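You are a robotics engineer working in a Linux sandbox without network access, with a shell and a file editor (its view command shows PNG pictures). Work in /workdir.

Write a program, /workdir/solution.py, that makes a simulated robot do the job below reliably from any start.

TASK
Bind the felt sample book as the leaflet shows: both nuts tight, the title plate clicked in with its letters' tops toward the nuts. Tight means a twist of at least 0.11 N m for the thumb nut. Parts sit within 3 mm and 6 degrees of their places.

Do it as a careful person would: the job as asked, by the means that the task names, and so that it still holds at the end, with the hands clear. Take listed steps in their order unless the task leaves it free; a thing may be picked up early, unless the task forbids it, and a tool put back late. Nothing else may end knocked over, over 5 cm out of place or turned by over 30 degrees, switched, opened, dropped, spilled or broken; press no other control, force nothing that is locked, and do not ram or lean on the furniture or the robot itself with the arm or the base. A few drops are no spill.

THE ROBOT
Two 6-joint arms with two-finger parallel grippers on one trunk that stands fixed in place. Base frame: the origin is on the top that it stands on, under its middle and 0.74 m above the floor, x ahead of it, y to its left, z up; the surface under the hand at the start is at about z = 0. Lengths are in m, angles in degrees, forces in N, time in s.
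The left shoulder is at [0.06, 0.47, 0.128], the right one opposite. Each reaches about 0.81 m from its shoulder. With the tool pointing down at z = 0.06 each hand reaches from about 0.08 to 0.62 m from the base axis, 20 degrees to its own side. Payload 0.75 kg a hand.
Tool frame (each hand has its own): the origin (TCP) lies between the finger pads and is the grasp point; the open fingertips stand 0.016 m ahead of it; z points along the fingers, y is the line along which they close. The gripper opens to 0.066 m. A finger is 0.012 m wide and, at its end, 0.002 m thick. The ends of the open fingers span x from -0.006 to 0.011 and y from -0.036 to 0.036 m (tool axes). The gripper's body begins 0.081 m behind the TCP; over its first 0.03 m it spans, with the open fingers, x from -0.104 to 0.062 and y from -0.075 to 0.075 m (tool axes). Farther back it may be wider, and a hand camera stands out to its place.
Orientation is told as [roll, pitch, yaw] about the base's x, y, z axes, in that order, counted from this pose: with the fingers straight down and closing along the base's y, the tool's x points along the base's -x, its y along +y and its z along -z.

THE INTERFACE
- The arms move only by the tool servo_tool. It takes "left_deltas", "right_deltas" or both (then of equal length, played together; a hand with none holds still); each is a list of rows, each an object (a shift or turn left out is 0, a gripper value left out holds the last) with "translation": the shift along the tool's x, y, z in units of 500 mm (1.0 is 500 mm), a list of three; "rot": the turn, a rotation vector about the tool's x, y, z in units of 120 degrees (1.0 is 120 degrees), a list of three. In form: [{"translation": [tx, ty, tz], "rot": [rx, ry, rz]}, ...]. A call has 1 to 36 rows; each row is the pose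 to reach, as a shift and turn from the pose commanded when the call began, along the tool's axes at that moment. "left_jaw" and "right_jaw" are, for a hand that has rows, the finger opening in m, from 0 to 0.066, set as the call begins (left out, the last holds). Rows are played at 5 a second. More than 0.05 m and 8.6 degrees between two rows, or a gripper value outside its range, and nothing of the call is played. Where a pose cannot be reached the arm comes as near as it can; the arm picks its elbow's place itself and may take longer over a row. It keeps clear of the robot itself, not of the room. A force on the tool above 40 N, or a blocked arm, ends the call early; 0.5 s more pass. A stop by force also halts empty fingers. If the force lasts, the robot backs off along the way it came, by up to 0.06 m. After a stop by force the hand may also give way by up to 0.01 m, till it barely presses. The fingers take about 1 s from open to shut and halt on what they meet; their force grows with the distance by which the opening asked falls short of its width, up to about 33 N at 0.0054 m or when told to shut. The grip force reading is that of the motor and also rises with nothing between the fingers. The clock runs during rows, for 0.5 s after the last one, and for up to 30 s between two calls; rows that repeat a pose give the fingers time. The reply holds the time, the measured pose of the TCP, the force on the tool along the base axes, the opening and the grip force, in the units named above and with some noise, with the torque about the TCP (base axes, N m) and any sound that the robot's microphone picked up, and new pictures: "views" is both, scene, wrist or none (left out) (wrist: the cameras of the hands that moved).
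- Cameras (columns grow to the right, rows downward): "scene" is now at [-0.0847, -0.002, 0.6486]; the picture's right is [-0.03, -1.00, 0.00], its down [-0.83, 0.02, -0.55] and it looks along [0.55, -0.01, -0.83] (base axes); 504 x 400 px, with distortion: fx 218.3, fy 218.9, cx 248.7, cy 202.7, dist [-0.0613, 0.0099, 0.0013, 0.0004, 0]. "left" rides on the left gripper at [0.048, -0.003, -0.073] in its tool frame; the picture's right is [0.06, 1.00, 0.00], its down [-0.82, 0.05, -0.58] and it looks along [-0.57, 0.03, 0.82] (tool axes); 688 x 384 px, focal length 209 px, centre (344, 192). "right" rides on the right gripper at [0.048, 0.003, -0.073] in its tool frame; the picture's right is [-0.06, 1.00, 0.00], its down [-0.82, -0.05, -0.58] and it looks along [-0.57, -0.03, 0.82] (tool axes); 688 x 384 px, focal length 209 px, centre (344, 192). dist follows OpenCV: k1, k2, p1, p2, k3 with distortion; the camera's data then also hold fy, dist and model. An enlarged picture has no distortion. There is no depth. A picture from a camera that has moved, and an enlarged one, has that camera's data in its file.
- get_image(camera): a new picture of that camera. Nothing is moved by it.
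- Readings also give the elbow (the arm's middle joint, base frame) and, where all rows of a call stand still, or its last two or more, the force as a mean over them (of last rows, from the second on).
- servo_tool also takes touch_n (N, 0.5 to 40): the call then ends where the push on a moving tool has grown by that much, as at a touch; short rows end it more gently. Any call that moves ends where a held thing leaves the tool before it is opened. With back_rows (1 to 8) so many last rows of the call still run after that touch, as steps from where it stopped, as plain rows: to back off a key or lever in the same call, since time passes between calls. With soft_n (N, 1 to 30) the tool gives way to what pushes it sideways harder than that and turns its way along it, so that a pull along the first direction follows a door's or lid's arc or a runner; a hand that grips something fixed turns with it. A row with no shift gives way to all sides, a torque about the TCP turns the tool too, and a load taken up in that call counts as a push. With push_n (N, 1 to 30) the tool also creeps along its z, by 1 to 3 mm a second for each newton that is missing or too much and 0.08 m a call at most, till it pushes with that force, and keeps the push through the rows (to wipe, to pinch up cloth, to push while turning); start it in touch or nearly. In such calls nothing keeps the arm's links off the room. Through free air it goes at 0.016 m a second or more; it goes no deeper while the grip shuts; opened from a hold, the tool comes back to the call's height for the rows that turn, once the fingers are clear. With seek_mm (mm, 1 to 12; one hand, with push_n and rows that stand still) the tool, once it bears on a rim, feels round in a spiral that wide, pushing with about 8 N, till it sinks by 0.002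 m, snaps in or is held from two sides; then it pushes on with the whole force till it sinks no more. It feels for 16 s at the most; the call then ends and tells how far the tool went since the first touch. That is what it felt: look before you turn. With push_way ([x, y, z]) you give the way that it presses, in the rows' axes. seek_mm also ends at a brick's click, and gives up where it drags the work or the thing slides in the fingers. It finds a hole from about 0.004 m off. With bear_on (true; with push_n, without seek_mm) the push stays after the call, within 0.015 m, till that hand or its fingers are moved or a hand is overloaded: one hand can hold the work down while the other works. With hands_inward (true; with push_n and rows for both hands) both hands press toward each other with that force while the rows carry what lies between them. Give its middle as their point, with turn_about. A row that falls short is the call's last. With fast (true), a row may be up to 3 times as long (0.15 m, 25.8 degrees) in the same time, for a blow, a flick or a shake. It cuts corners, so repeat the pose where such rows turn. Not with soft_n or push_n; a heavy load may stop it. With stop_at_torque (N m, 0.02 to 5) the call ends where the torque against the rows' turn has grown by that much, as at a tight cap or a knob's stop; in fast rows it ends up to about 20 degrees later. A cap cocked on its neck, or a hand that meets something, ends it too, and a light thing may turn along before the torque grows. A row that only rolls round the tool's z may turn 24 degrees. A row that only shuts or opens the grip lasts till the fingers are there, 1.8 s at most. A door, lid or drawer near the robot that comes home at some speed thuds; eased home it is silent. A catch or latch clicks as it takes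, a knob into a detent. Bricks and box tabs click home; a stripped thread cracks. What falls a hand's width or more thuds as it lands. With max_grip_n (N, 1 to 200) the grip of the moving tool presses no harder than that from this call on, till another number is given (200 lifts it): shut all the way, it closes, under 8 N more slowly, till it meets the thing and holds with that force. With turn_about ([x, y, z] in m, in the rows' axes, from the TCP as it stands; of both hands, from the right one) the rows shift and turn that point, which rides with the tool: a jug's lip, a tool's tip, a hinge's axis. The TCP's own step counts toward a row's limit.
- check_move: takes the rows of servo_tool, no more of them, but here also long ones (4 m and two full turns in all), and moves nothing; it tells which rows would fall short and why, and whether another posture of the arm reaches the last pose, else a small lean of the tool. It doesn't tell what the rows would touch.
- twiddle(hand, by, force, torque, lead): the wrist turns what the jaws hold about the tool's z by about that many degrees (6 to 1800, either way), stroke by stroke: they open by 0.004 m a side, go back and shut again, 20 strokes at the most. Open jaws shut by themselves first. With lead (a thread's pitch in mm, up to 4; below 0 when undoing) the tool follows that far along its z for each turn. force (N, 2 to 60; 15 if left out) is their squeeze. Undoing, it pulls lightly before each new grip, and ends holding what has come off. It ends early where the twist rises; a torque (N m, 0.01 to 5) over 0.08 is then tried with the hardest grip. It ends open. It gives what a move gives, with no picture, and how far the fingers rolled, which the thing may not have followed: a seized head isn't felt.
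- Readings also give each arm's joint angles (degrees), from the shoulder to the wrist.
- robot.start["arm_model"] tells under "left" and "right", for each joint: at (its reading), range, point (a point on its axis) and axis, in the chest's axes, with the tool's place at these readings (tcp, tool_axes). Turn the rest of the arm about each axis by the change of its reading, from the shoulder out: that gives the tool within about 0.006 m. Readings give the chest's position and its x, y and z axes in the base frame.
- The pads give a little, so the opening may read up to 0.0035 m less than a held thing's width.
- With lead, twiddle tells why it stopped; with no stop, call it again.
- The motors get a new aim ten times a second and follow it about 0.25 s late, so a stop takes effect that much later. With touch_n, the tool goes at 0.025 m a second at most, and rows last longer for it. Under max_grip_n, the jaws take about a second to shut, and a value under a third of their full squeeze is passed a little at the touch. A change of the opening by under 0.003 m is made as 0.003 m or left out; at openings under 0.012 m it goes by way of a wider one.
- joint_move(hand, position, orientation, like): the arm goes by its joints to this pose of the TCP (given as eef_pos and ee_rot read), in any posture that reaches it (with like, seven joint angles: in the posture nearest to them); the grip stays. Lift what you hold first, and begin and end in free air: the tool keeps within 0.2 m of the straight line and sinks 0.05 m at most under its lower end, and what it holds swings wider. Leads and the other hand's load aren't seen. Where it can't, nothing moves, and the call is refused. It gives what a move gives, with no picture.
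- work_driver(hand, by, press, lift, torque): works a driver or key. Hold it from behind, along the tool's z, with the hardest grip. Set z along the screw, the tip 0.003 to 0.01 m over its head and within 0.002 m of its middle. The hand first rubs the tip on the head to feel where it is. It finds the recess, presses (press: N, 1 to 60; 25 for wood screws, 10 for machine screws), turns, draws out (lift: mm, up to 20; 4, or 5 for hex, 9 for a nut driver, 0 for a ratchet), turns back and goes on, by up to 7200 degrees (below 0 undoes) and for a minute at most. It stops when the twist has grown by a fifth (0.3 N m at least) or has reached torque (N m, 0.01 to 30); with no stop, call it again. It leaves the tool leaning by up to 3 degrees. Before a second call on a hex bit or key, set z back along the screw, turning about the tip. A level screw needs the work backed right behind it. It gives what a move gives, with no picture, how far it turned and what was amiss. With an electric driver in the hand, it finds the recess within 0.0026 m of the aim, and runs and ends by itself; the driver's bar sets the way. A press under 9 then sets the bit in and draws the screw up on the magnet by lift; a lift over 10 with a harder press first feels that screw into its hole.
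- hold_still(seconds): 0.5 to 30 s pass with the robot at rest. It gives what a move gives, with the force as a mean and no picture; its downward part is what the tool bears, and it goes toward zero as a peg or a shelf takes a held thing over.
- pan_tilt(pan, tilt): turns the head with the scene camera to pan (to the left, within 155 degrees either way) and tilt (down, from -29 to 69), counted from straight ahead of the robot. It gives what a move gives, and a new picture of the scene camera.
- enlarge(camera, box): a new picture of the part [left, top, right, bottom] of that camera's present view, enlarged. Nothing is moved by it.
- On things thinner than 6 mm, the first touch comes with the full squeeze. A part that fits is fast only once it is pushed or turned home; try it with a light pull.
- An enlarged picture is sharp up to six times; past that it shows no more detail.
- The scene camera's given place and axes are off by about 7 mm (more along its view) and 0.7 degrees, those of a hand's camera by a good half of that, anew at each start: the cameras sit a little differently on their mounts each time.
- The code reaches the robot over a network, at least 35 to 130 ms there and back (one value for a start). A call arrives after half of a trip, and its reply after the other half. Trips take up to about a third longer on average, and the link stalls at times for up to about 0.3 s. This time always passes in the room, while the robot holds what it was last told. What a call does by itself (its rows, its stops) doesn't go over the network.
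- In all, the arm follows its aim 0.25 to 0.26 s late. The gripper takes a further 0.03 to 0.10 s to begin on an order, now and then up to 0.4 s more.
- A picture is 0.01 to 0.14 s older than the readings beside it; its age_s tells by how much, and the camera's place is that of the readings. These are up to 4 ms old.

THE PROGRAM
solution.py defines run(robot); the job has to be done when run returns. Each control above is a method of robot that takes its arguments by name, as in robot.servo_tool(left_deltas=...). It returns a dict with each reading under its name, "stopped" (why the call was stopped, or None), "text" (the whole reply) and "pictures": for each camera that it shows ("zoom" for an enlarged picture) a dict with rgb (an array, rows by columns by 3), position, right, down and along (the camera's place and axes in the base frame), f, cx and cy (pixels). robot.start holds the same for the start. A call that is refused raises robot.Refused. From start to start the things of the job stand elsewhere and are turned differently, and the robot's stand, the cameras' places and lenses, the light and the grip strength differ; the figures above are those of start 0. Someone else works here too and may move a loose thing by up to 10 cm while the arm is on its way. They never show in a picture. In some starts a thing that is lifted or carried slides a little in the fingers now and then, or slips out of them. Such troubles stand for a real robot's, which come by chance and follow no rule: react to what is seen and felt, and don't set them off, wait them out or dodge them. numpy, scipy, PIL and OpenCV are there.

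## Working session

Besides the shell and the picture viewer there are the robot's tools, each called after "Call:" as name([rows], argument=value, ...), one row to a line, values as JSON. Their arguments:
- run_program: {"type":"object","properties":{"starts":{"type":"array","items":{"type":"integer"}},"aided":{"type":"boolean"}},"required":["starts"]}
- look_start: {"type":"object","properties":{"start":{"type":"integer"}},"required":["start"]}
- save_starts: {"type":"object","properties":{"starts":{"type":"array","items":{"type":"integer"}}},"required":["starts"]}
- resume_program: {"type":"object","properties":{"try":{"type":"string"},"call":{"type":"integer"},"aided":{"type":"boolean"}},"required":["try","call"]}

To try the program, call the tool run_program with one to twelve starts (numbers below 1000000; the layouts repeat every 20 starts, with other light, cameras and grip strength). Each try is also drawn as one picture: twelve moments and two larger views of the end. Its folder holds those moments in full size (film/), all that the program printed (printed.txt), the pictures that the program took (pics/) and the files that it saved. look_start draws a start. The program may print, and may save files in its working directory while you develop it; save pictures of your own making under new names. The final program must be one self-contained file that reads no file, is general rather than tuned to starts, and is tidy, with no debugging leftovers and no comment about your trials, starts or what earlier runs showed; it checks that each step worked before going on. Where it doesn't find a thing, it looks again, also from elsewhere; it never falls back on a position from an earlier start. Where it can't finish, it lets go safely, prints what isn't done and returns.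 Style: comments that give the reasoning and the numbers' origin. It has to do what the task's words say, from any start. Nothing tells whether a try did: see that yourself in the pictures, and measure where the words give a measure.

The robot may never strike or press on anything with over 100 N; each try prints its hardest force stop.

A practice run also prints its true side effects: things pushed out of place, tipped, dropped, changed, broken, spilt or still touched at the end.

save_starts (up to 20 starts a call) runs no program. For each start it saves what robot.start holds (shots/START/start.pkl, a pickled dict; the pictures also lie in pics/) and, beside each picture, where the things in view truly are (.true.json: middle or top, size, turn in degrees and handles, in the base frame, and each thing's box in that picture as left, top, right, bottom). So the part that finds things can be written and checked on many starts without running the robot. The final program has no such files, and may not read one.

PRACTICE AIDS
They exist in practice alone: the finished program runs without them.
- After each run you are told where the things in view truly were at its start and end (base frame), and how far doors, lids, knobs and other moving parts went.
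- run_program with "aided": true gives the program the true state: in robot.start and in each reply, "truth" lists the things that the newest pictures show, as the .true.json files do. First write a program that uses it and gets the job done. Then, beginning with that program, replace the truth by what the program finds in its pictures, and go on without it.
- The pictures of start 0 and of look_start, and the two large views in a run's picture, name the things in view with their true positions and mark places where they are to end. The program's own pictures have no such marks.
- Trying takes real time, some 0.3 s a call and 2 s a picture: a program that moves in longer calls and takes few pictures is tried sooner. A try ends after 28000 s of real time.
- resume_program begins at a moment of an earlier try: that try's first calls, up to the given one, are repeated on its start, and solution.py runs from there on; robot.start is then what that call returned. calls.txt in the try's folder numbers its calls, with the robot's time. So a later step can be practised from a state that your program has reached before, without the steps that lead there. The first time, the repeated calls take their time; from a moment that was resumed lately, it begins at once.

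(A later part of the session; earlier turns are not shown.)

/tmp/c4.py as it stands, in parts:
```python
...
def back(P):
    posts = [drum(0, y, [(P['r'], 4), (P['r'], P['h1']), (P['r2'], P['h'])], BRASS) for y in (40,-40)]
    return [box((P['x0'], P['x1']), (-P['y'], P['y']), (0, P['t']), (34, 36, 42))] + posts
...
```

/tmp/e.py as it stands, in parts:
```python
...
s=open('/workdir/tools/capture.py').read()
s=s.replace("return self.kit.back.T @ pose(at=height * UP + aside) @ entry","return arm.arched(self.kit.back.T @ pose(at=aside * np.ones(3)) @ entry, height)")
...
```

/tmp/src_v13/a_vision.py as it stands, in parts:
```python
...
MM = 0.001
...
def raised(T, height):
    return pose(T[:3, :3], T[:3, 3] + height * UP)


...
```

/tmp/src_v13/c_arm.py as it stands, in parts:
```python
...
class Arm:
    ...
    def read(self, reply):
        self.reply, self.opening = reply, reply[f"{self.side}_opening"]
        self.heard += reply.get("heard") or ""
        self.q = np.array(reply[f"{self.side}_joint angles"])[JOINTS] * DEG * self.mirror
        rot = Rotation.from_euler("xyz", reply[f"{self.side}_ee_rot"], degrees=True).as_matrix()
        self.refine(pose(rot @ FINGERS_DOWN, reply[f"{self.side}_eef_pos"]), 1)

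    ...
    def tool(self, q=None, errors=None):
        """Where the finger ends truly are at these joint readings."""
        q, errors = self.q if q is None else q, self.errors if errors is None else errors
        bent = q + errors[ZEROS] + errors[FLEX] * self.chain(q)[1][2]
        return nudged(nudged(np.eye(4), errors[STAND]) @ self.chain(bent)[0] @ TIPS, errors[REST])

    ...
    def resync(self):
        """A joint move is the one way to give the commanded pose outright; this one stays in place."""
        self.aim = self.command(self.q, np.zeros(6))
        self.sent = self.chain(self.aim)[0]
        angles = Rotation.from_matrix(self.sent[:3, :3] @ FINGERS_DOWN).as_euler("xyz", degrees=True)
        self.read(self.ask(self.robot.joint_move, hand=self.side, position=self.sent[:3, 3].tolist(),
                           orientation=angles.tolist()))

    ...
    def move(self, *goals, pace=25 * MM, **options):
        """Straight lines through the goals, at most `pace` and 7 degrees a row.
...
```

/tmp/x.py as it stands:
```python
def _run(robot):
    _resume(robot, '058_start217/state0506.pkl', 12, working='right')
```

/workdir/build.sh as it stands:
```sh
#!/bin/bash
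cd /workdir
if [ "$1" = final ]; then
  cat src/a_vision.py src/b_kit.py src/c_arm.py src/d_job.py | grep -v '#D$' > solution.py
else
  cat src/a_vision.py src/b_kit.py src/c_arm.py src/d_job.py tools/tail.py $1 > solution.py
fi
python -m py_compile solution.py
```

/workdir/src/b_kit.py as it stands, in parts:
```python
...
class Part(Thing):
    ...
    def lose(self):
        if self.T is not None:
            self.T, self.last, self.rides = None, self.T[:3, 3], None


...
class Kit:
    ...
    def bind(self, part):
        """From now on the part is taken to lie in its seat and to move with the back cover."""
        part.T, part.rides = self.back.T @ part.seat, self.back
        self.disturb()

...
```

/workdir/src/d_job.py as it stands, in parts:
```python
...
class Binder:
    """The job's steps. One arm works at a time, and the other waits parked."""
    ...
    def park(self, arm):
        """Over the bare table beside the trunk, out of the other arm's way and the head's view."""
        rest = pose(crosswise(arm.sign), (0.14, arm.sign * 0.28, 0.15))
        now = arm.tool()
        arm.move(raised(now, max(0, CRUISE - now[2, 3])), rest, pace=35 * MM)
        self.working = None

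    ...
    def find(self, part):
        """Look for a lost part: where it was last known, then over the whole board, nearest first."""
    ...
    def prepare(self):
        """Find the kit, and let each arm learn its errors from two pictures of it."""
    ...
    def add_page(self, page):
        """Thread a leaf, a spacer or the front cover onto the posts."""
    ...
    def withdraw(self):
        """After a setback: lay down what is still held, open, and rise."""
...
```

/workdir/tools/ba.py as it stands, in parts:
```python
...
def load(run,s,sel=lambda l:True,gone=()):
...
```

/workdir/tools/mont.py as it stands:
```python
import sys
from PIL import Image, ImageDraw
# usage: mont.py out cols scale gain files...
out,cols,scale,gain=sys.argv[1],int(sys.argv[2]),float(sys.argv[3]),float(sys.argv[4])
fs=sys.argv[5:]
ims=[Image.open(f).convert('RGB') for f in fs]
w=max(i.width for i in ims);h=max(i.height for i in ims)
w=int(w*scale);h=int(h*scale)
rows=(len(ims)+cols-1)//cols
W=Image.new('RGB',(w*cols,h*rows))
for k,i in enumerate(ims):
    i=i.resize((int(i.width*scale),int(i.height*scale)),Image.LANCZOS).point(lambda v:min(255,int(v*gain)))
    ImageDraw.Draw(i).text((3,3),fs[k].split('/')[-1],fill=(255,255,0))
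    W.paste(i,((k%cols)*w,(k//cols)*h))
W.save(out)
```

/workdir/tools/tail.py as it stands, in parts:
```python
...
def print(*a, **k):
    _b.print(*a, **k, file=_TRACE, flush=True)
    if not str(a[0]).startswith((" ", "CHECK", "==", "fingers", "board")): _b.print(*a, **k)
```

```bash
cd /workdir && ls runs/063_start234 runs/063_start234/film; ls runs/063_start234/pics | wc -l; ls runs/063_start234/pics | tail -120 | tr '\n' ' '; sed -n '400,560p' runs/063_start234/calls.txt | cut -c1-140
```

```text
runs/063_start234:
calls.txt
film
film.png
pics
printed.txt
solution.py

runs/063_start234/film:
00_0s.png
01_42s.png
02_69s.png
03_105s.png
04_149s.png
05_209s.png
06_263s.png
07_363s.png
08_497s.png
09_650s.png
10_721s.png
11_833s.png
224
361_right.json 361_right.png 369_zoom.json 369_zoom.png 371_zoom.json 371_zoom.png 395_zoom.json 395_zoom.png 402_zoom.json 402_zoom.png 404_right.json 404_right.png 413_zoom.json 413_zoom.png 415_zoom.json 415_zoom.png 443_zoom.json 443_zoom.png 450_zoom.json 450_zoom.png 453_left.json 453_left.png 466_right.json 466_right.png 468_zoom.json 468_zoom.png 470_zoom.json 470_zoom.png 472_right.json 472_right.png 504_right.json 504_right.png 506_right.json 506_right.png 508_right.json 508_right.png 510_right.json 510_right.png 512_right.json 512_right.png 514_right.json 514_right.png 516_right.json 516_right.png 518_right.json 518_right.png 521_right.json 521_right.png 523_right.json 523_right.png 525_right.json 525_right.png 527_right.json 527_right.png 529_right.json 529_right.png 532_left.json 532_left.png 534_left.json 534_left.png 536_left.json 536_left.png 538_left.json 538_left.png 541_left.json 541_left.png 543_left.json 543_left.png 545_left.json 545_left.png 547_left.json 547_left.png 549_left.json 549_left.png 552_zoom.json 552_zoom.png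 554_right.json 554_right.png 556_right.json 556_right.png 558_right.json 558_right.png 560_right.json 560_right.png 562_right.json 562_right.png 565_right.json 565_right.png 567_right.json 567_right.png 569_right.json 569_right.png 571_right.json 571_right.png 573_right.json 573_right.png 575_right.json 575_right.png 577_right.json 577_right.png 579_right.json 579_right.png 582_left.json 582_left.png 584_left.json 584_left.png 587_left.json 587_left.png 589_left.json 589_left.png 591_left.json 591_left.png 593_left.json 593_left.png 595_left.json 595_left.png 597_left.json 597_left.png 599_left.json 599_left.png 400 563.2 s servo_tool
401 564.5 s servo_tool
402 565.6 s servo_tool
403 567.5 s servo_tool
404 567.5 s enlarge
405 570.9 s servo_tool
406 574.9 s servo_tool
407 575.0 s get_image
408 576.6 s servo_tool
409 577.8 s servo_tool
410 579.0 s servo_tool
411 580.2 s servo_tool
412 581.9 s servo_tool
413 585.0 s servo_tool
414 586.0 s servo_tool
415 587.1 s servo_tool
416 588.9 s servo_tool
417 592.5 s servo_tool
418 595.7 s servo_tool
419 595.8 s get_image
420 598.5 s servo_tool
421 598.6 s enlarge
422 607.8 s servo_tool
423 607.9 s enlarge
424 611.9 s servo_tool
425 611.9 s get_image
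426 614.6 s servo_tool
427 615.9 s servo_tool
428 617.1 s servo_tool
429 618.2 s servo_tool
430 619.5 s servo_tool
431 620.6 s servo_tool
432 621.9 s servo_tool
433 622.9 s servo_tool
434 624.6 s servo_tool
435 630.1 s servo_tool
436 631.7 s servo_tool
437 632.9 s servo_tool
438 634.1 s servo_tool
439 635.3 s servo_tool
440 636.5 s servo_tool
441 637.7 s servo_tool
442 639.1 s servo_tool
443 640.3 s servo_tool
444 641.5 s servo_tool
445 642.7 s servo_tool
446 643.8 s servo_tool
447 645.0 s servo_tool
448 646.2 s servo_tool
449 648.0 s servo_tool
450 649.8 s servo_tool
451 650.8 s servo_tool
452 652.0 s servo_tool
453 653.8 s servo_tool
454 656.4 s servo_tool
455 656.5 s get_image
456 659.3 s servo_tool
457 659.4 s get_image
458 662.5 s servo_tool
459 662.6 s get_image
460 666.0 s servo_tool
461 666.0 s get_image
462 669.1 s servo_tool
463 669.2 s get_image
464 673.5 s servo_tool
465 673.5 s get_image
466 676.6 s servo_tool
467 676.7 s get_image
468 680.1 s servo_tool
469 680.1 s get_image
470 684.6 s servo_tool
471 684.7 s get_image
472 687.9 s servo_tool
473 688.0 s get_image
474 691.3 s servo_tool
475 691.4 s get_image
476 695.2 s servo_tool
477 695.3 s get_image
478 699.6 s servo_tool
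479 699.7 s get_image
480 704.1 s servo_tool
481 707.3 s servo_tool
482 707.4 s get_image
483 710.6 s servo_tool
484 710.7 s get_image
485 713.7 s servo_tool
486 713.8 s get_image
487 717.8 s servo_tool
488 717.9 s get_image
489 721.1 s servo_tool
490 721.2 s get_image
491 724.4 s servo_tool
492 724.4 s get_image
493 728.6 s servo_tool
494 728.7 s get_image
495 731.8 s servo_tool
496 731.9 s get_image
497 735.1 s servo_tool
498 735.2 s get_image
499 739.9 s servo_tool
500 743.1 s servo_tool
501 743.2 s enlarge
502 746.1 s servo_tool
503 746.2 s get_image
504 748.8 s servo_tool
505 748.9 s get_image
506 752.0 s servo_tool
507 752.1 s get_image
508 755.4 s servo_tool
509 755.5 s get_image
510 758.6 s servo_tool
511 758.7 s get_image
512 762.9 s servo_tool
513 763.0 s get_image
514 766.1 s servo_tool
515 766.2 s get_image
516 769.5 s servo_tool
517 769.6 s get_image
518 774.1 s servo_tool
519 774.2 s get_image
520 777.4 s servo_tool
521 777.5 s get_image
522 781.0 s servo_tool
523 781.0 s get_image
524 784.9 s servo_tool
525 785.0 s get_image
526 789.4 s servo_tool
527 789.5 s get_image
528 793.9 s servo_tool
529 797.1 s servo_tool
530 797.2 s get_image
531 800.4 s servo_tool
532 800.4 s get_image
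533 803.3 s servo_tool
534 803.4 s get_image
535 807.4 s servo_tool
536 807.4 s get_image
537 810.5 s servo_tool
538 810.6 s get_image
539 813.7 s servo_tool
540 813.8 s get_image
541 817.9 s servo_tool
542 818.0 s get_image
543 821.1 s servo_tool
544 821.1 s get_image
545 824.3 s servo_tool
546 824.3 s get_image
547 826.3 s servo_tool
548 827.3 s servo_tool
549 829.1 s servo_tool
550 832.7 s servo_tool
```

View /workdir/runs/063_start234/film.png

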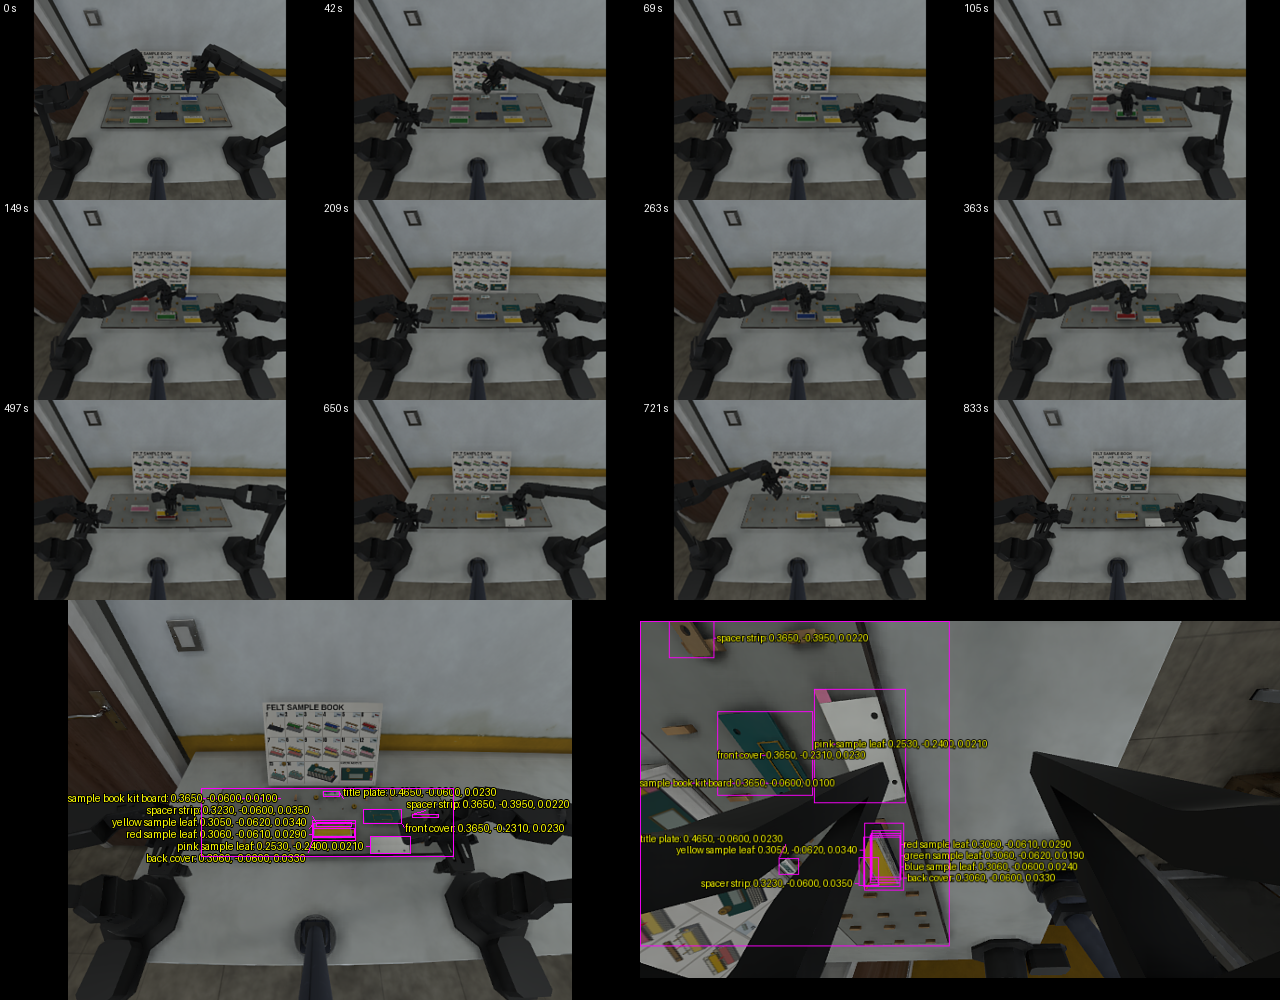

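```bash
cd /workdir && P=runs/063_start234/pics; python tools/mont.py /tmp/m.png 2 1 1.6 $P/450_zoom.png $P/453_left.png $P/466_right.png $P/468_zoom.png $P/470_zoom.png $P/472_right.png $P/504_right.png $P/506_right.png; cat tools/tail.py
```

```text
# ---- development only
import pickle as _pickle, time as _time, traceback as _tb
np.set_printoptions(suppress=True, precision=2, linewidth=200)
_LOG, _LOOKS = [], []
def _overlay(view, E, S=1.5, gain=1.6):
    im = cv2.resize(np.clip(view.rgb * gain, 0, 255).astype('u1'), None, fx=S, fy=S, interpolation=cv2.INTER_LINEAR)
    for a, n, o, m, p in zip(E.pixels, E.normal, E.offsets, E.miss, E.peak):
        a = a + n * (o - m)
        pt = lambda q: tuple(np.round(((q + 0.5) * S - 0.5) * 16).astype(int))
        c = (255, 0, 0) if p < 0.7 else (0, 255, 255) if abs(m) < 0.5 else (255, 0, 255)
        cv2.circle(im, pt(a), 14, c, -1, cv2.LINE_AA, 4)
        if p >= 0.7: cv2.line(im, pt(a), pt(a + n * m * 4), c, 1, cv2.LINE_AA, 4)
    return im
def _note(self, arm, view, things, edges, blur):
    n = len(_LOOKS)
    print(f"  look {n} call {len(_LOG)} {arm.side} blur {blur:.1f} met {edges.met.mean():.2f} of {len(edges.met)}",
          *[f"{t.name}:{edges.met[edges.index == i].sum()}/{(edges.index == i).sum()}" for i, t in enumerate(things) if t is arm.held or t is self.kit.back or t in self.kit.nuts])
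    cv2.imwrite(f"look{n:03d}.jpg", _overlay(view, edges)[..., ::-1], [cv2.IMWRITE_JPEG_QUALITY, 88])
    _LOOKS.append(dict(call=len(_LOG), side=arm.side, q=arm.q, T=view.T, f=view.f, errors=arm.errors, eye=arm.eye, tool=arm.tool(), opening=arm.opening,
                       nuts=[t.T for t in self.kit.nuts], things={t.name: t.T for t in things}, held=arm.held and arm.held.name))
Binder.note = _note
class _Logged:
    def __init__(s, robot): s._r = robot; s.start = robot.start; s.Refused = robot.Refused
    def __getattr__(s, name):
        def call(**k):
            r = getattr(s._r, name)(**k)
            _LOG.append((name, k, {a: b for a, b in r.items() if a != "pictures"}))
            if r.get("stopped"): print("  STOPPED", len(_LOG), name, r["stopped"])
            return r
        return call
def _checkpoint(self, name):
    state = dict(self.__dict__); robot = state.pop("robot")
    for a in self.arms: a.robot = None; a.reply = {k: v for k, v in a.reply.items() if k != "pictures"}
    class P(_pickle.Pickler):
        def persistent_id(s, o): return o.__name__ if isinstance(o, type) and o.__name__ in ("Arm", "Kit", "Part", "Nut", "Thing", "Solid", "View") else None
    P(open(f"state{len(_LOG):04d}.pkl", "wb")).dump(state)
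    for a in self.arms: a.robot = robot
    print("CHECKPOINT", len(_LOG), name)
Binder.checkpoint = _checkpoint
def _restore(robot, path):
    class U(_pickle.Unpickler):
        def persistent_load(s, n): return globals()[n]
    b = Binder.__new__(Binder); b.__dict__.update(U(open(path, "rb")).load()); b.robot = robot
    for a in b.arms: a.robot = robot
    _LOG.extend([None] * int(path[-8:-4]))
    return b
_MOVES = []
_follow = Arm.follow
def _logged_follow(self, path, touching=False, **o):
    q0, trim = self.q, self.trim.copy()
    r = _follow(self, path, touching, **o)
    _MOVES.append((self.side, q0, np.array(path), self.q, trim, touching, self.chain(path[-1])[1][2], len(_LOG)))
    return r
Arm.follow = _logged_follow
_run = run
def run(robot):
    t = _time.time()
    try:
        _run(_Logged(robot))
    except Exception:
        print(_tb.format_exc()[-1500:])
    _pickle.dump(dict(log=_LOG, looks=_LOOKS, moves=_MOVES), open("log.pkl", "wb"))
    print("real", round(_time.time() - t), "cpu", round(_time.process_time()))
def _resume(robot, path, first, count=99, last=None, working=None, offset=None):
    b = _restore(robot, '/workdir/runs/' + path); old = b.kit; b.kit = kit = Kit(old.board.T)
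    pairs = list(zip([kit.back, *kit.pages, kit.plate, *kit.nuts], [old.back, *old.pages, old.plate, *old.nuts]))
    for n, o in pairs:
        if hasattr(o, 'home'): n.home = o.home
        n.T, n.spread, n.last, n.seat, n.rides = o.T, o.spread, o.last, o.seat, kit.back if o.rides is old.back else None
    if offset: _LOG.extend([None] * (offset - len(_LOG)))
    for a in b.arms:
        a.read(robot.start)
        if working: a.resync()
    if working: b.working = b.arms[working == 'right']
    left = [(b.add_page, p) for p in kit.pages] + [(b.add_nut, n) for n in kit.nuts] + [(b.add_plate, kit.plate)]
    if last is not None:
        left[first][1].lose(); left[first][1].last = np.array(last) * MM
    for step, part in left[first:first + count]:
        print("==", part.name); b.persist(step, part); b.checkpoint(part.name)
    b.park(b.working)
import builtins as _b
_TRACE = open("trace.txt", "w")
def print(*a, **k):
    _b.print(*a, **k, file=_TRACE, flush=True)
    if not str(a[0]).startswith((" ", "CHECK", "==", "fingers", "board")): _b.print(*a, **k)
```

View /tmp/m.png

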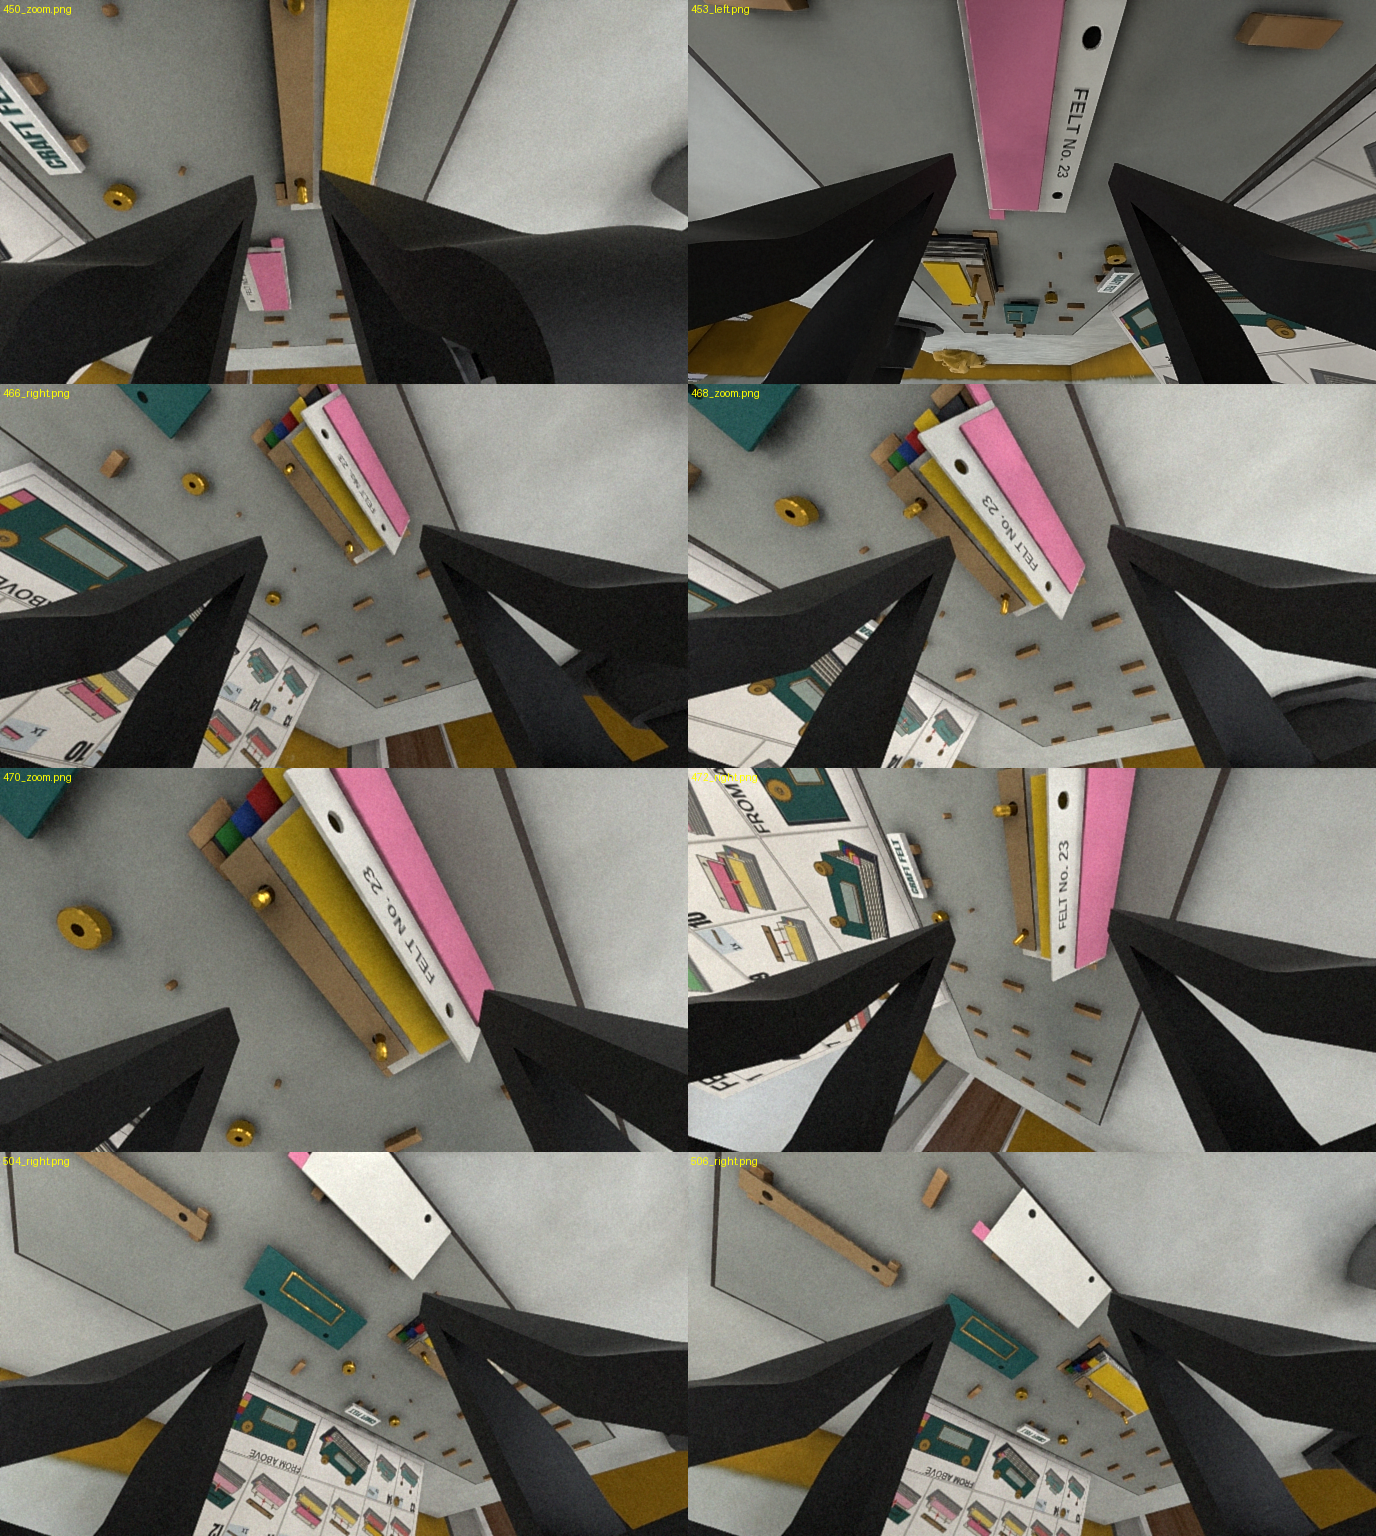

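Call:
save_starts(starts=[234])

```text
shots/234: start.pkl, pics/000_scene.true.json, pics/000_right.true.json, pics/000_left.true.json
```

```bash
cd /workdir && cat tools/sabotage.py tools/movebook.py; sed -n 330,571p src/a_vision.py
```

```text
_play, _FUSE, _RNG = Arm.play, {}, []
def _dropping_play(self, aims, jaw=None, **o):
    part = self.held
    if not _RNG: _RNG.append(np.random.default_rng(int(abs(np.sum(self.robot.start["left_eef_pos"]) * 1e4 + self.robot.start["pictures"]["scene"]["rgb"].sum())) + _SEED))
    if part is not None:
        fuse = _FUSE.setdefault(id(part), int(_RNG[0].integers(3, 27)))
        if 0 <= fuse < len(aims):
            _FUSE[id(part)] = -1
            if fuse: _play(self, aims[:fuse], jaw, **o)
            _play(self, [self.aim] * 2, min(0.066, self.opening + 0.008))
            _play(self, [self.aim], 0)
            print("  DROPPED", len(_LOG), part.name, (self.tool() @ self.grip)[:3, 3] / MM)
            raise Setback("dropped on purpose")
        _FUSE[id(part)] = fuse - len(aims) if fuse >= 0 else -1
    _play(self, aims, jaw, **o)
Arm.play = _dropping_play
_SEED = 0
def _run(robot):
    R = np.random.default_rng(int(robot.start["pictures"]["scene"]["rgb"].sum()))
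    b = Binder(robot); b.prepare()
    n = int(R.choice([0, 0, 1, 2, 3]))
    for p in b.kit.pages[:n]:
        print("==", p.name); b.persist(b.add_page, p)
    back = b.kit.back; nest = back.home @ pose(at=-back.middle)
    for _ in range(50):
        step = np.r_[R.uniform(-30, 66) * MM, R.uniform(-40, 40) * MM, 0.003, 0, 0, R.uniform(-20, 20) * DEG]
        there = nudged(nest, step)
        moved = Thing("x", back.solids, there)
        if np.linalg.norm(step[:2]) > 0.025 and all(clearance(moved, t) > -1e-4 for t in b.kit.things() if back not in (t, t.rides)):
            plan = b.choose(back, b.flat_grips(back), lambda arm, grip: [there])
            if plan: break
    arm, grip, _ = plan
    b.travel(arm, raised(back.T @ grip, 0.045), jaw=WIDE_OPEN); b.book_shows(arm, IN_NEST)
    b.close_on(arm, back, grip)
    above = there @ inverse(arm.grip)
    arm.move(raised(arm.tool(), 0.02), raised(above, 0.02), raised(above, 0.001), pace=4 * MM)
    b.release(arm)
    print("SABOTAGE after", n, step / leeway_of(1, 1))
    back.T = nest; b.kit.disturb()
    for p in b.kit.pages[n:n + 2]:
        print("==", p.name); b.persist(b.add_page, p)
    b.park(b.working)
        # The two profiles beside a point differ at corners, where an edge has no one normal.
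        colour = render(view, things, np.stack([across(steps, -1.2), across(steps, 1.2)]))[0]
        depth = render(view, things, across(np.array([-0.02, 0.02])))[1].min(1)
        model = tones(colour.mean(0))
        jump = model[:, half] - model[:, half - 1]
        # An edge is of use where it is in view, not hidden, away from corners, and has contrast.
        use = (np.isfinite(model).all((1, 2)) & view.holds(across(steps[[0, -1]])).all(1)
               & (depth > apply(inverse(view.T), world)[:, 2] - 0.7 * MM)
               & (np.abs(colour[0] - colour[1]).max(2).mean(1) < 6)
               & (np.linalg.norm(jump, axis=1) > 0.12))
        pixels, tangent, normal, jump = pixels[use], tangent[use], normal[use], jump[use]
        self.index, self.points, self.normal = index[use], world[use], normal
        self.pixels = pixels  #D
        self.score, self.met = np.zeros((len(pixels), 2 * self.slide + 1)), np.zeros(len(pixels), bool)
        if not len(pixels):
            return
        # Where the hue changes, brightness gets little say, as shadows lie beside most parts.
        say = np.ones_like(jump)[:, None]
        say[:, 0, 0] = np.clip(1.1 - 3 * np.linalg.norm(jump[:, 1:], axis=1), 0.3, 1)
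        # The model is blurred as much as the lens and the smoothing blur the picture.
        model = contrasts(gaussian_filter1d(colour.mean(0)[use], 1.9, axis=1, mode="nearest")) * say
        steps = (np.arange(-half - self.slide, half + self.slide) + 0.5) * self.step
        seen = np.mean([sample(view.smooth(scale), across(steps, s)) for s in (-1.5, 0, 1.5)], axis=0)
        window = np.hanning(2 * half + 1)[1:-1]
        seen = np.lib.stride_tricks.sliding_window_view(contrasts(seen) * say, len(window), axis=1)
        power = np.einsum("nwc,nwc,w->n", model, model, window)[:, None]
        # The added power keeps faint grain from correlating as well as a real edge.
        self.score = np.einsum("nscw,nwc,w->ns", seen, model, window) / np.sqrt(
            power * (np.einsum("nscw,nscw,w->ns", seen, seen, window) + 0.04 * power))

    def slopes(self, about):
        """How far each edge moves across itself (pixels) for a step of its thing about a point."""
        local = apply(inverse(self.view.T), self.points)
        flat = local[:, :2] / local[:, 2:]
        shift = np.c_[self.normal, -np.sum(self.normal * flat, axis=1)] * self.view.f / local[:, 2:]
        shift = shift @ self.view.T[:3, :3].T
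        return np.c_[shift, np.cross(self.points - about, shift)]

    def vote(self, slopes, mean, spread):
        """The step, from a normal prior, that most edges agree with (cross-entropy search)."""
        random = np.random.default_rng(0)
        gain = np.pad(np.clip(self.score - 0.5, 0, None), ((0, 0), (1, 1)))
        rows = np.arange(len(gain))
        stiffness = np.linalg.inv(spread)
        best, cloud = mean[None], spread
        for count in (1500, 500, 500, 300, 300, 300):
            tries = best[random.integers(len(best), size=count)]
            tries = np.vstack([best, tries + random.standard_normal((count, 6)) @ np.linalg.cholesky(cloud).T])
            columns = np.rint(tries @ slopes.T / self.step).astype(int) + self.slide + 1
            worth = gain[rows, columns.clip(0, gain.shape[1] - 1)].sum(1)
            worth -= 0.5 * np.einsum("ni,ij,nj->n", tries - mean, stiffness, tries - mean)
            best = tries[np.argsort(-worth)[:25]]
            cloud = 0.4 * np.cov(best.T) + 0.1 * cloud
        return best[0]

    def peaks(self, expected):
        """Each edge's offset (pixels) and correlation at its best peak near the expected offset."""
        offsets = np.arange(-self.slide, self.slide + 1) * self.step
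        near = self.score - ((offsets - expected[:, None]) / (12 * self.step)) ** 2
        inner = self.score[:, 1:-1]
        summit = (inner >= self.score[:, :-2]) & (inner >= self.score[:, 2:])
        best = np.where(summit, near[:, 1:-1], -9).argmax(1) + 1
        rows = np.arange(len(best))
        before, peak, after = (self.score[rows, best + k] for k in (-1, 0, 1))
        fine = np.clip(0.5 * (after - before) / np.maximum(2 * peak - before - after, 1e-6), -1, 1)
        return offsets[best] + fine * self.step, np.where(summit[rows, best - 1], peak, 0)

    def bear_out(self, index, T, share):
        """Whether this share of a thing's edges is met, and about a third of those that run either way.

        A long thing that has moved along itself still has its sides where they were.
        """
        own = self.index == index
        ends = np.abs(self.slopes(T[:3, 3])[:, :3] @ T[:3, :2]).argmax(1) == 1
        return (self.met[own].sum() >= max(12, share * own.sum())
                and all(3 * self.met[some].sum() + 8 >= some.sum() for some in (own & ends, own & ~ends)))


def fit(view, things, free, levels, camera=None, marks=()):
    """Move the free things, and the camera if its spread is given, onto the picture's edges.

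    marks are things that stay put and tell where the camera is. levels lists (scale, reach)
    from coarse to fine. Returns the last edges, with how well each was met, and the
    covariance that is left (the camera's block first).
    """
    blocks = ([] if camera is None else [view]) + free
    stiffness = np.linalg.inv(block_diag(*[camera if b is view else b.spread for b in blocks]))
    believed = [b.T.copy() for b in blocks]
    riders = [[t for t in things if t.rides == (CAMERA if b is view else b)] for b in blocks]
    # A step of the camera moves all that does not ride on it, the other way.
    sways = np.array([[(t is b or t in own) - (b is view) for t in things] for b, own in zip(blocks, riders)])
    wanted = [i for i, t in enumerate(things) if t in free or t in marks or t.rides in free and t.spread is not None]
    for scale, reach in levels:
        edges = Edges(view, things, wanted, scale, reach)
        slopes = np.hstack([edges.slopes(b.T[:3, 3]) * sway[edges.index, None] for b, sway in zip(blocks, sways)])
        mean = np.concatenate([gap(T, b.T) for T, b in zip(believed, blocks)])
        wide = len(blocks) == 1 and reach > 4
        step = edges.vote(slopes, mean, np.linalg.inv(stiffness)) if wide else 0 * mean
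        for k in range(8):  # reweighted least squares, ever less tolerant of edges that disagree
            if k % 3 == 0:
                offsets, peak = edges.peaks(slopes @ step)
            miss = offsets - slopes @ step
            noise = scale * max(0.4, 0.7 ** k * reach / 4)
            # Neighbouring points share their errors, so four of them count as one.
            weight = np.clip((peak - 0.55) / 0.25, 0, 1) / (1 + (miss / noise / 2) ** 2) ** 2 / noise ** 2 / 4
            information = slopes.T @ (slopes * weight[:, None]) + stiffness
            step = np.linalg.solve(information, slopes.T @ (weight * offsets) + stiffness @ mean)
        before = [b.T for b in blocks]
        for b, own in zip(blocks, step.reshape(-1, 6)):
            b.T = nudged(b.T, own)
        for b, T, own in zip(blocks, before, riders):
            carry = b.T @ inverse(T)
            believed = [carry @ was if other in own else was for was, other in zip(believed, blocks)]
            for thing in own:
                thing.T = carry @ thing.T
    edges.miss, edges.peak, edges.offsets = offsets - slopes @ step, peak, offsets  #D
    # An edge is met if its profile explains half the variance (0.7 squared), about a pixel from its place.
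    edges.met = (peak > 0.7) & (np.abs(offsets - slopes @ step) < 1.2 * scale)
    return edges, np.linalg.inv(information)


def coarse_levels(blur):
    """The levels that catch edges lying off by a standard deviation of `blur` pixels."""
    scale = np.clip(blur / 4, 1, 6)
    return [] if blur < 2 else [(scale, 10)] + [(scale / 2, 4)] * int(scale > 2)


def from_above(centre, pixel, side):
    """An empty, square view straight down on a point from far up, x to the right."""
    return View({"rgb": np.zeros((side, side, 3)), "f": 5 / pixel, "cx": side / 2, "cy": side / 2},
                pose(np.diag([1.0, -1.0, -1.0]), centre + 5 * UP))


def all_pixels(view):
    return np.stack(np.meshgrid(*map(np.arange, view.size)), -1).astype(float)


def unlike(seen, colour):
    """How badly tones match a colour, up to 9. Brightness counts least, as shadows change it."""
    return np.minimum(np.sum(((seen - tones(colour)) / [0.35, 0.13, 0.2]) ** 2, axis=-1), 9)


def true_tones(view, things, pixels):
    """The picture's tones at these pixels, with its exposure and colour cast taken out."""
    grid = all_pixels(view)[::8, ::8]
    ratio = render(view, things, grid)[0] / (sample(view.rgb, grid) + 1)
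    known = np.isfinite(ratio[..., 0])
    return tones((sample(view.rgb, pixels) + 1) * (np.median(ratio[known], axis=0) if known.any() else 1))


def presence(view, things, thing):
    """The share of a thing's visible face that looks more like it than like what lies behind it."""
    flat = view.project(thing.corners())
    pixels = np.stack(np.meshgrid(*np.linspace(flat.min(0), flat.max(0), 60).T), -1).reshape(-1, 2)
    pixels = pixels[view.holds(pixels)]
    own, _, owner = render(view, things, pixels)
    behind = render(view, [t for t in things if t is not thing], pixels)[0]
    telling = (owner == things.index(thing)) & (unlike(tones(own), behind) > 2)
    if telling.sum() < 30:
        return 0.0
    seen = true_tones(view, things, pixels[telling])
    return np.mean(unlike(seen, own[telling]) < unlike(seen, behind[telling]))


def dark_shift(view, points, span):
    """The shift, up to span each way, that lays these points nearest to the outline of what is dark."""
    dark = cv2.threshold(view.smooth(1).mean(-1).astype(np.uint8), 0, 1, cv2.THRESH_OTSU)[1]
    distance = sum(cv2.distanceTransform(side, cv2.DIST_L2, 3) for side in (dark, 1 - dark))
    shifts = np.stack(np.meshgrid(*[np.linspace(-span, span, 25)] * 3), -1).reshape(-1, 1, 3)
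    return shifts[sample(distance, view.project(points + shifts)).mean((1, 2)).argmin(), 0]


def likely_places(view, others, part, near, allowed):
    """Where the part, laid flat, would explain the picture better than the other things do.

    Gives up to three (point that its middle is seen against, yaw), the best first.
    """
    pixel = 1.5 * MM
    ground = from_above(near, pixel, 340)  # half a metre square, about what a hand's camera takes in
    points = ground.on_level(all_pixels(ground), near[2])
    pixels = view.project(points)
    expected = render(view, others, pixels)[0]
    usable = view.holds(pixels) & np.isfinite(expected[..., 0]) & allowed(points)
    seen = true_tones(view, others, pixels)
    misfit = np.nan_to_num(unlike(seen, expected))
    sketch = from_above(part.middle, pixel, 101)  # holds the longest part
    pattern = render(sketch, [Thing("", part.solids, np.eye(4))], all_pixels(sketch))[0]
    colours = np.unique([solid.colour for solid in part.solids], axis=0)
    gains = [((misfit - unlike(seen, colour)) * usable).astype(np.float32) for colour in colours]
    masks = [np.isclose(pattern, colour, atol=1).all(-1).astype(np.float32) for colour in colours]
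    yaws = np.arange(0, 360, part.yaw_step)
    scores = np.array([sum(cv2.filter2D(gain, -1, cv2.warpAffine(mask, turning, mask.shape))
                           for gain, mask in zip(gains, masks))
                       for turning in (cv2.getRotationMatrix2D(tuple(sketch.centre), yaw, 1) for yaw in yaws.tolist())])
    best, found = scores.max(0) / np.sum(masks) * allowed(points), []
    while len(found) < 3 and best.max() > 1.2:  # of 9 at most: a faint likeness is worth a closer look
        row, column = np.unravel_index(best.argmax(), best.shape)
        found.append((points[row, column], yaws[scores[:, row, column].argmax()] * DEG))
        best[np.linalg.norm(points - points[row, column], axis=-1) < 0.8 * part.width] = 0
    return found


def ways_to_lie(view, others, part, place, yaw):
    """The poses in which the part could rest where it is seen, each as (worth, pose, spread)."""
    own = part.shape() - part.middle
    xs, ys, _ = np.linspace(own.min(0), own.max(0), 30).T
    footprint = view.project(place + np.array([(x, y, 0) for x in xs for y in ys]) @ turn(UP * yaw).T)
    behind = view.T[2, 3] + view.rays(footprint)[:, 2] * render(view, others, footprint)[1]
    # It rests on the lowest or the highest of what is under it; a rail takes up a twentieth of a page.
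    floors = np.unique(np.percentile(np.clip(behind, 0, 0.05), [10, 96], method="nearest").round(3))
    ways = []
    for (worth, tilt, spread), heading, floor in product(part.postures, part.look_alike, floors):
        rot = turn(UP * (yaw + heading)) @ turn(tilt)
        at = view.on_level(view.project(place), floor - (own @ rot[2]).min())
        ways.append((worth, pose(rot, at - rot @ part.middle), spread))
    return ways


def weigh(view, others, part, ways):
    """Fit each way to a picture, and keep those within 35 edges (a side of a part) of the best.

    Edges that are met add to a way's worth and missed ones take from it.
    """
    weighed = []
    for worth, T, spread in ways:
        trial = Thing(part.name, part.solids, T, spread)
        edges, after = fit(view, others + [trial], [trial], coarse_levels(view.blur(trial)) + [(1.5, 3), (1, 3)])
        # The next picture's camera is itself a little off.
        weighed.append((worth + 2 * edges.met.sum() - len(edges.met), trial.T,
                        np.diag(np.minimum(np.diag(spread), np.diag(after + spread_of(1, 2))))))
    weighed.sort(key=lambda way: -way[0])
    return [way for way in weighed if way[0] > weighed[0][0] - 35]


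def clearance(one, other):
    """A lower bound for the distance between two things, from their solids' face planes."""
    def gaps(thing, facing):
        corners = apply(inverse(thing.T) @ facing.T, facing.shape())
        firsts = np.cumsum([0] + [len(solid.corners) for solid in facing.solids[:-1]])
        return np.array([np.minimum.reduceat(corners @ solid.planes[:, :3].T + solid.planes[:, 3], firsts).max(1)
                         for solid in thing.solids])
    return np.maximum(gaps(one, other), gaps(other, one).T).min()
```

```bash
cd /workdir && cat > tools/fresh.py <<'E'
class _Proxy:
    def __init__(s, robot, start): s._r = robot; s.start = start; s.Refused = robot.Refused
    def __getattr__(s, n): return getattr(s._r, n)
def _fresh(robot, start, done, working=None):
    b = Binder(_Proxy(robot, _pickle.load(open(f'/workdir/shots/{start}/start.pkl', 'rb'))))
    for a in b.arms:
        a.read(robot.start); a.resync()
    _find_kit = b.find_kit
    def find_kit():
        kit = _find_kit()
        for p in kit.pages[:done]: kit.bind(p)
        kit.pages[done].lose()
        return kit
    b.find_kit = find_kit
    if working:
        a = b.arms[working == 'right']; a.move(raised(a.tool(), 0.04))
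    b.prepare()
    b.checkpoint("prepared")
    return b
def _snap(b, arm, what):
    r = b.robot.get_image(camera=arm.side)
    cv2.imwrite(f"snap{len(_LOG):04d}_{what}.png", r["pictures"][arm.side]["rgb"][..., ::-1])
    print("  SNAP", what, arm.opening, arm.tool()[:3, 3] / MM, arm.tool()[:3, 1], [t for t in r.get("truth", []) if _WATCH in str(t)])
_close_on, _release = Binder.close_on, Binder.release
def _c(self, arm, part, grip, rough=False):
    try: _close_on(self, arm, part, grip, rough)
    finally:
        if rough: _snap(self, arm, "shut")
def _r(self, arm, **o):
    _snap(self, arm, "before"); _release(self, arm, **o); _snap(self, arm, "after")
Binder.close_on, Binder.release = _c, _r
E
cat tools/fresh.py > /tmp/x.py; cat >> /tmp/x.py <<'E'
_WATCH = "pink"
def _run(robot):
    b = _fresh(robot, 234, 8, 'left')
    p = b.kit.pages[8]; p.last = b.kit.back.T[:3, 3]
    b.find(p); print(p.T)
    try: b.add_page(p)
    except Setback as s: print(s)
    b.withdraw()
    b.park(b.working)
E
./build.sh /tmp/x.py
```

```text
(no output)
```

Call:
resume_program(try="063_start234", call=416, aided=true)

```text
start 234: the program ran to its end; ended at 639 s after 31 calls; force stops 0; side effects: none; picture: runs/065_start234/film.png
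truly, at the start (base frame, m): green sample leaf middle [0.275, 0.114, 0.022], turned -90.0 degrees; spacer strip middle [0.275, 0.275, 0.022], turned -90.0 degrees; blue sample leaf middle [0.455, -0.236, 0.022], turned -90.0 degrees; spacer strip middle [0.365, 0.275, 0.022], turned -90.0 degrees; red sample leaf middle [0.455, 0.114, 0.022], turned -90.0 degrees; spacer strip middle [0.455, 0.275, 0.022], turned -90.0 degrees; yellow sample leaf middle [0.275, -0.236, 0.022], turned -90.0 degrees; spacer strip middle [0.275, -0.395, 0.022], turned -90.0 degrees; pink sample leaf middle [0.365, 0.114, 0.022], turned -90.0 degrees; spacer strip middle [0.365, -0.395, 0.022], turned -90.0 degrees; front cover middle [0.365, -0.231, 0.023], turned -90.0 degrees; thumb nut middle [0.406, -0.14, 0.019], turned -26.0 degrees; title plate middle [0.465, -0.06, 0.023], turned -90.0 degrees; back cover middle [0.305, -0.06, 0.033], turned -90.0 degrees; sample book kit board middle [0.365, -0.06, 0.01], turned -90.0 degrees; leaflet middle [0.619, -0.029, 0.133], turned -90.0 degrees
truly, at the end (base frame, m): green sample leaf middle [0.304, -0.062, 0.019], turned -90.0 degrees; spacer strip middle [0.324, -0.061, 0.02], turned -90.0 degrees; blue sample leaf middle [0.304, -0.062, 0.024], turned -90.0 degrees; spacer strip middle [0.322, -0.06, 0.025], turned -90.0 degrees; red sample leaf middle [0.304, -0.062, 0.029], turned -90.0 degrees; spacer strip middle [0.324, -0.06, 0.03], turned -90.0 degrees; yellow sample leaf middle [0.304, -0.062, 0.034], turned -90.0 degrees; spacer strip middle [0.324, -0.061, 0.035], turned -90.0 degrees; pink sample leaf middle [0.277, -0.064, 0.035], turned -90.0 degrees; spacer strip middle [0.365, -0.395, 0.022], turned -90.0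 degrees; front cover middle [0.365, -0.231, 0.023], turned -90.0 degrees; thumb nut middle [0.406, -0.14, 0.019], turned -26.0 degrees; thumb nut middle [0.448, -0.005, 0.019], turned -163.0 degrees; title plate middle [0.465, -0.06, 0.023], turned -90.0 degrees; sample book kit board middle [0.365, -0.06, 0.01], turned -90.0 degrees; back cover middle [0.305, -0.06, 0.033], turned -90.0 degrees
Traceback (most recent call last):
  File "solution.py", line 1959, in run
    _run(_Logged(robot))
    ~~~~^^^^^^^^^^^^^^^^
  File "solution.py", line 2019, in _run
    b = _fresh(robot, 234, 8, 'left')
  File "solution.py", line 2003, in _fresh
    b.checkpoint("prepared")
    ~~~~~~~~~~~~^^^^^^^^^^^^
  File "solution.py", line 1936, in _checkpoint
    P(open(f"state{len(_LOG):04d}.pkl", "wb")).dump(state)
    ~~~~~~~~~~~~~~~~~~~~~~~~~~~~~~~~~~~~~~~~~~~~~~~^^^^^^^
AttributeError: Can't get local object '_fresh.<locals>.find_kit'

real 26 cpu 11
```

```bash
cd /workdir && sed -i 's/    b.checkpoint("prepared")/    del b.find_kit; b.checkpoint("prepared")/' tools/fresh.py /tmp/x.py && ./build.sh /tmp/x.py
```

```text
(no output)
```

Call:
resume_program(try="063_start234", call=416, aided=true)

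```text
start 234: the program ran to its end; ended at 681 s after 53 calls; force stops 0; side effects: none; picture: runs/066_start234/film.png
truly, at the start (base frame, m): green sample leaf middle [0.275, 0.114, 0.022], turned -90.0 degrees; spacer strip middle [0.275, 0.275, 0.022], turned -90.0 degrees; blue sample leaf middle [0.455, -0.236, 0.022], turned -90.0 degrees; spacer strip middle [0.365, 0.275, 0.022], turned -90.0 degrees; red sample leaf middle [0.455, 0.114, 0.022], turned -90.0 degrees; spacer strip middle [0.455, 0.275, 0.022], turned -90.0 degrees; yellow sample leaf middle [0.275, -0.236, 0.022], turned -90.0 degrees; spacer strip middle [0.275, -0.395, 0.022], turned -90.0 degrees; pink sample leaf middle [0.365, 0.114, 0.022], turned -90.0 degrees; spacer strip middle [0.365, -0.395, 0.022], turned -90.0 degrees; front cover middle [0.365, -0.231, 0.023], turned -90.0 degrees; thumb nut middle [0.406, -0.14, 0.019], turned -26.0 degrees; title plate middle [0.465, -0.06, 0.023], turned -90.0 degrees; back cover middle [0.305, -0.06, 0.033], turned -90.0 degrees; sample book kit board middle [0.365, -0.06, 0.01], turned -90.0 degrees; leaflet middle [0.619, -0.029, 0.133], turned -90.0 degrees
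truly, at the end (base frame, m): green sample leaf middle [0.305, -0.062, 0.019], turned -90.0 degrees; blue sample leaf middle [0.305, -0.061, 0.024], turned -90.0 degrees; red sample leaf middle [0.305, -0.061, 0.029], turned -90.0 degrees; yellow sample leaf middle [0.305, -0.061, 0.034], turned -90.0 degrees; spacer strip middle [0.324, -0.06, 0.035], turned -90.0 degrees; pink sample leaf middle [0.249, -0.236, 0.02], turned -90.0 degrees; spacer strip middle [0.365, -0.395, 0.022], turned -90.0 degrees; front cover middle [0.365, -0.231, 0.023], turned -90.0 degrees; thumb nut middle [0.406, -0.14, 0.019], turned -26.0 degrees; thumb nut middle [0.448, -0.005, 0.019], turned -163.0 degrees; title plate middle [0.465, -0.06, 0.023], turned -90.0 degrees; back cover middle [0.306, -0.06, 0.033], turned -90.0 degrees; sample book kit board middle [0.365, -0.06, 0.01], turned -90.0 degrees
[[ 0.53 -0.01 -0.85  0.29]
 [ 0.    1.   -0.01 -0.07]
 [ 0.85  0.    0.53  0.05]
 [ 0.    0.    0.    1.  ]]
it lay badly and has been moved
real 58 cpu 22
```

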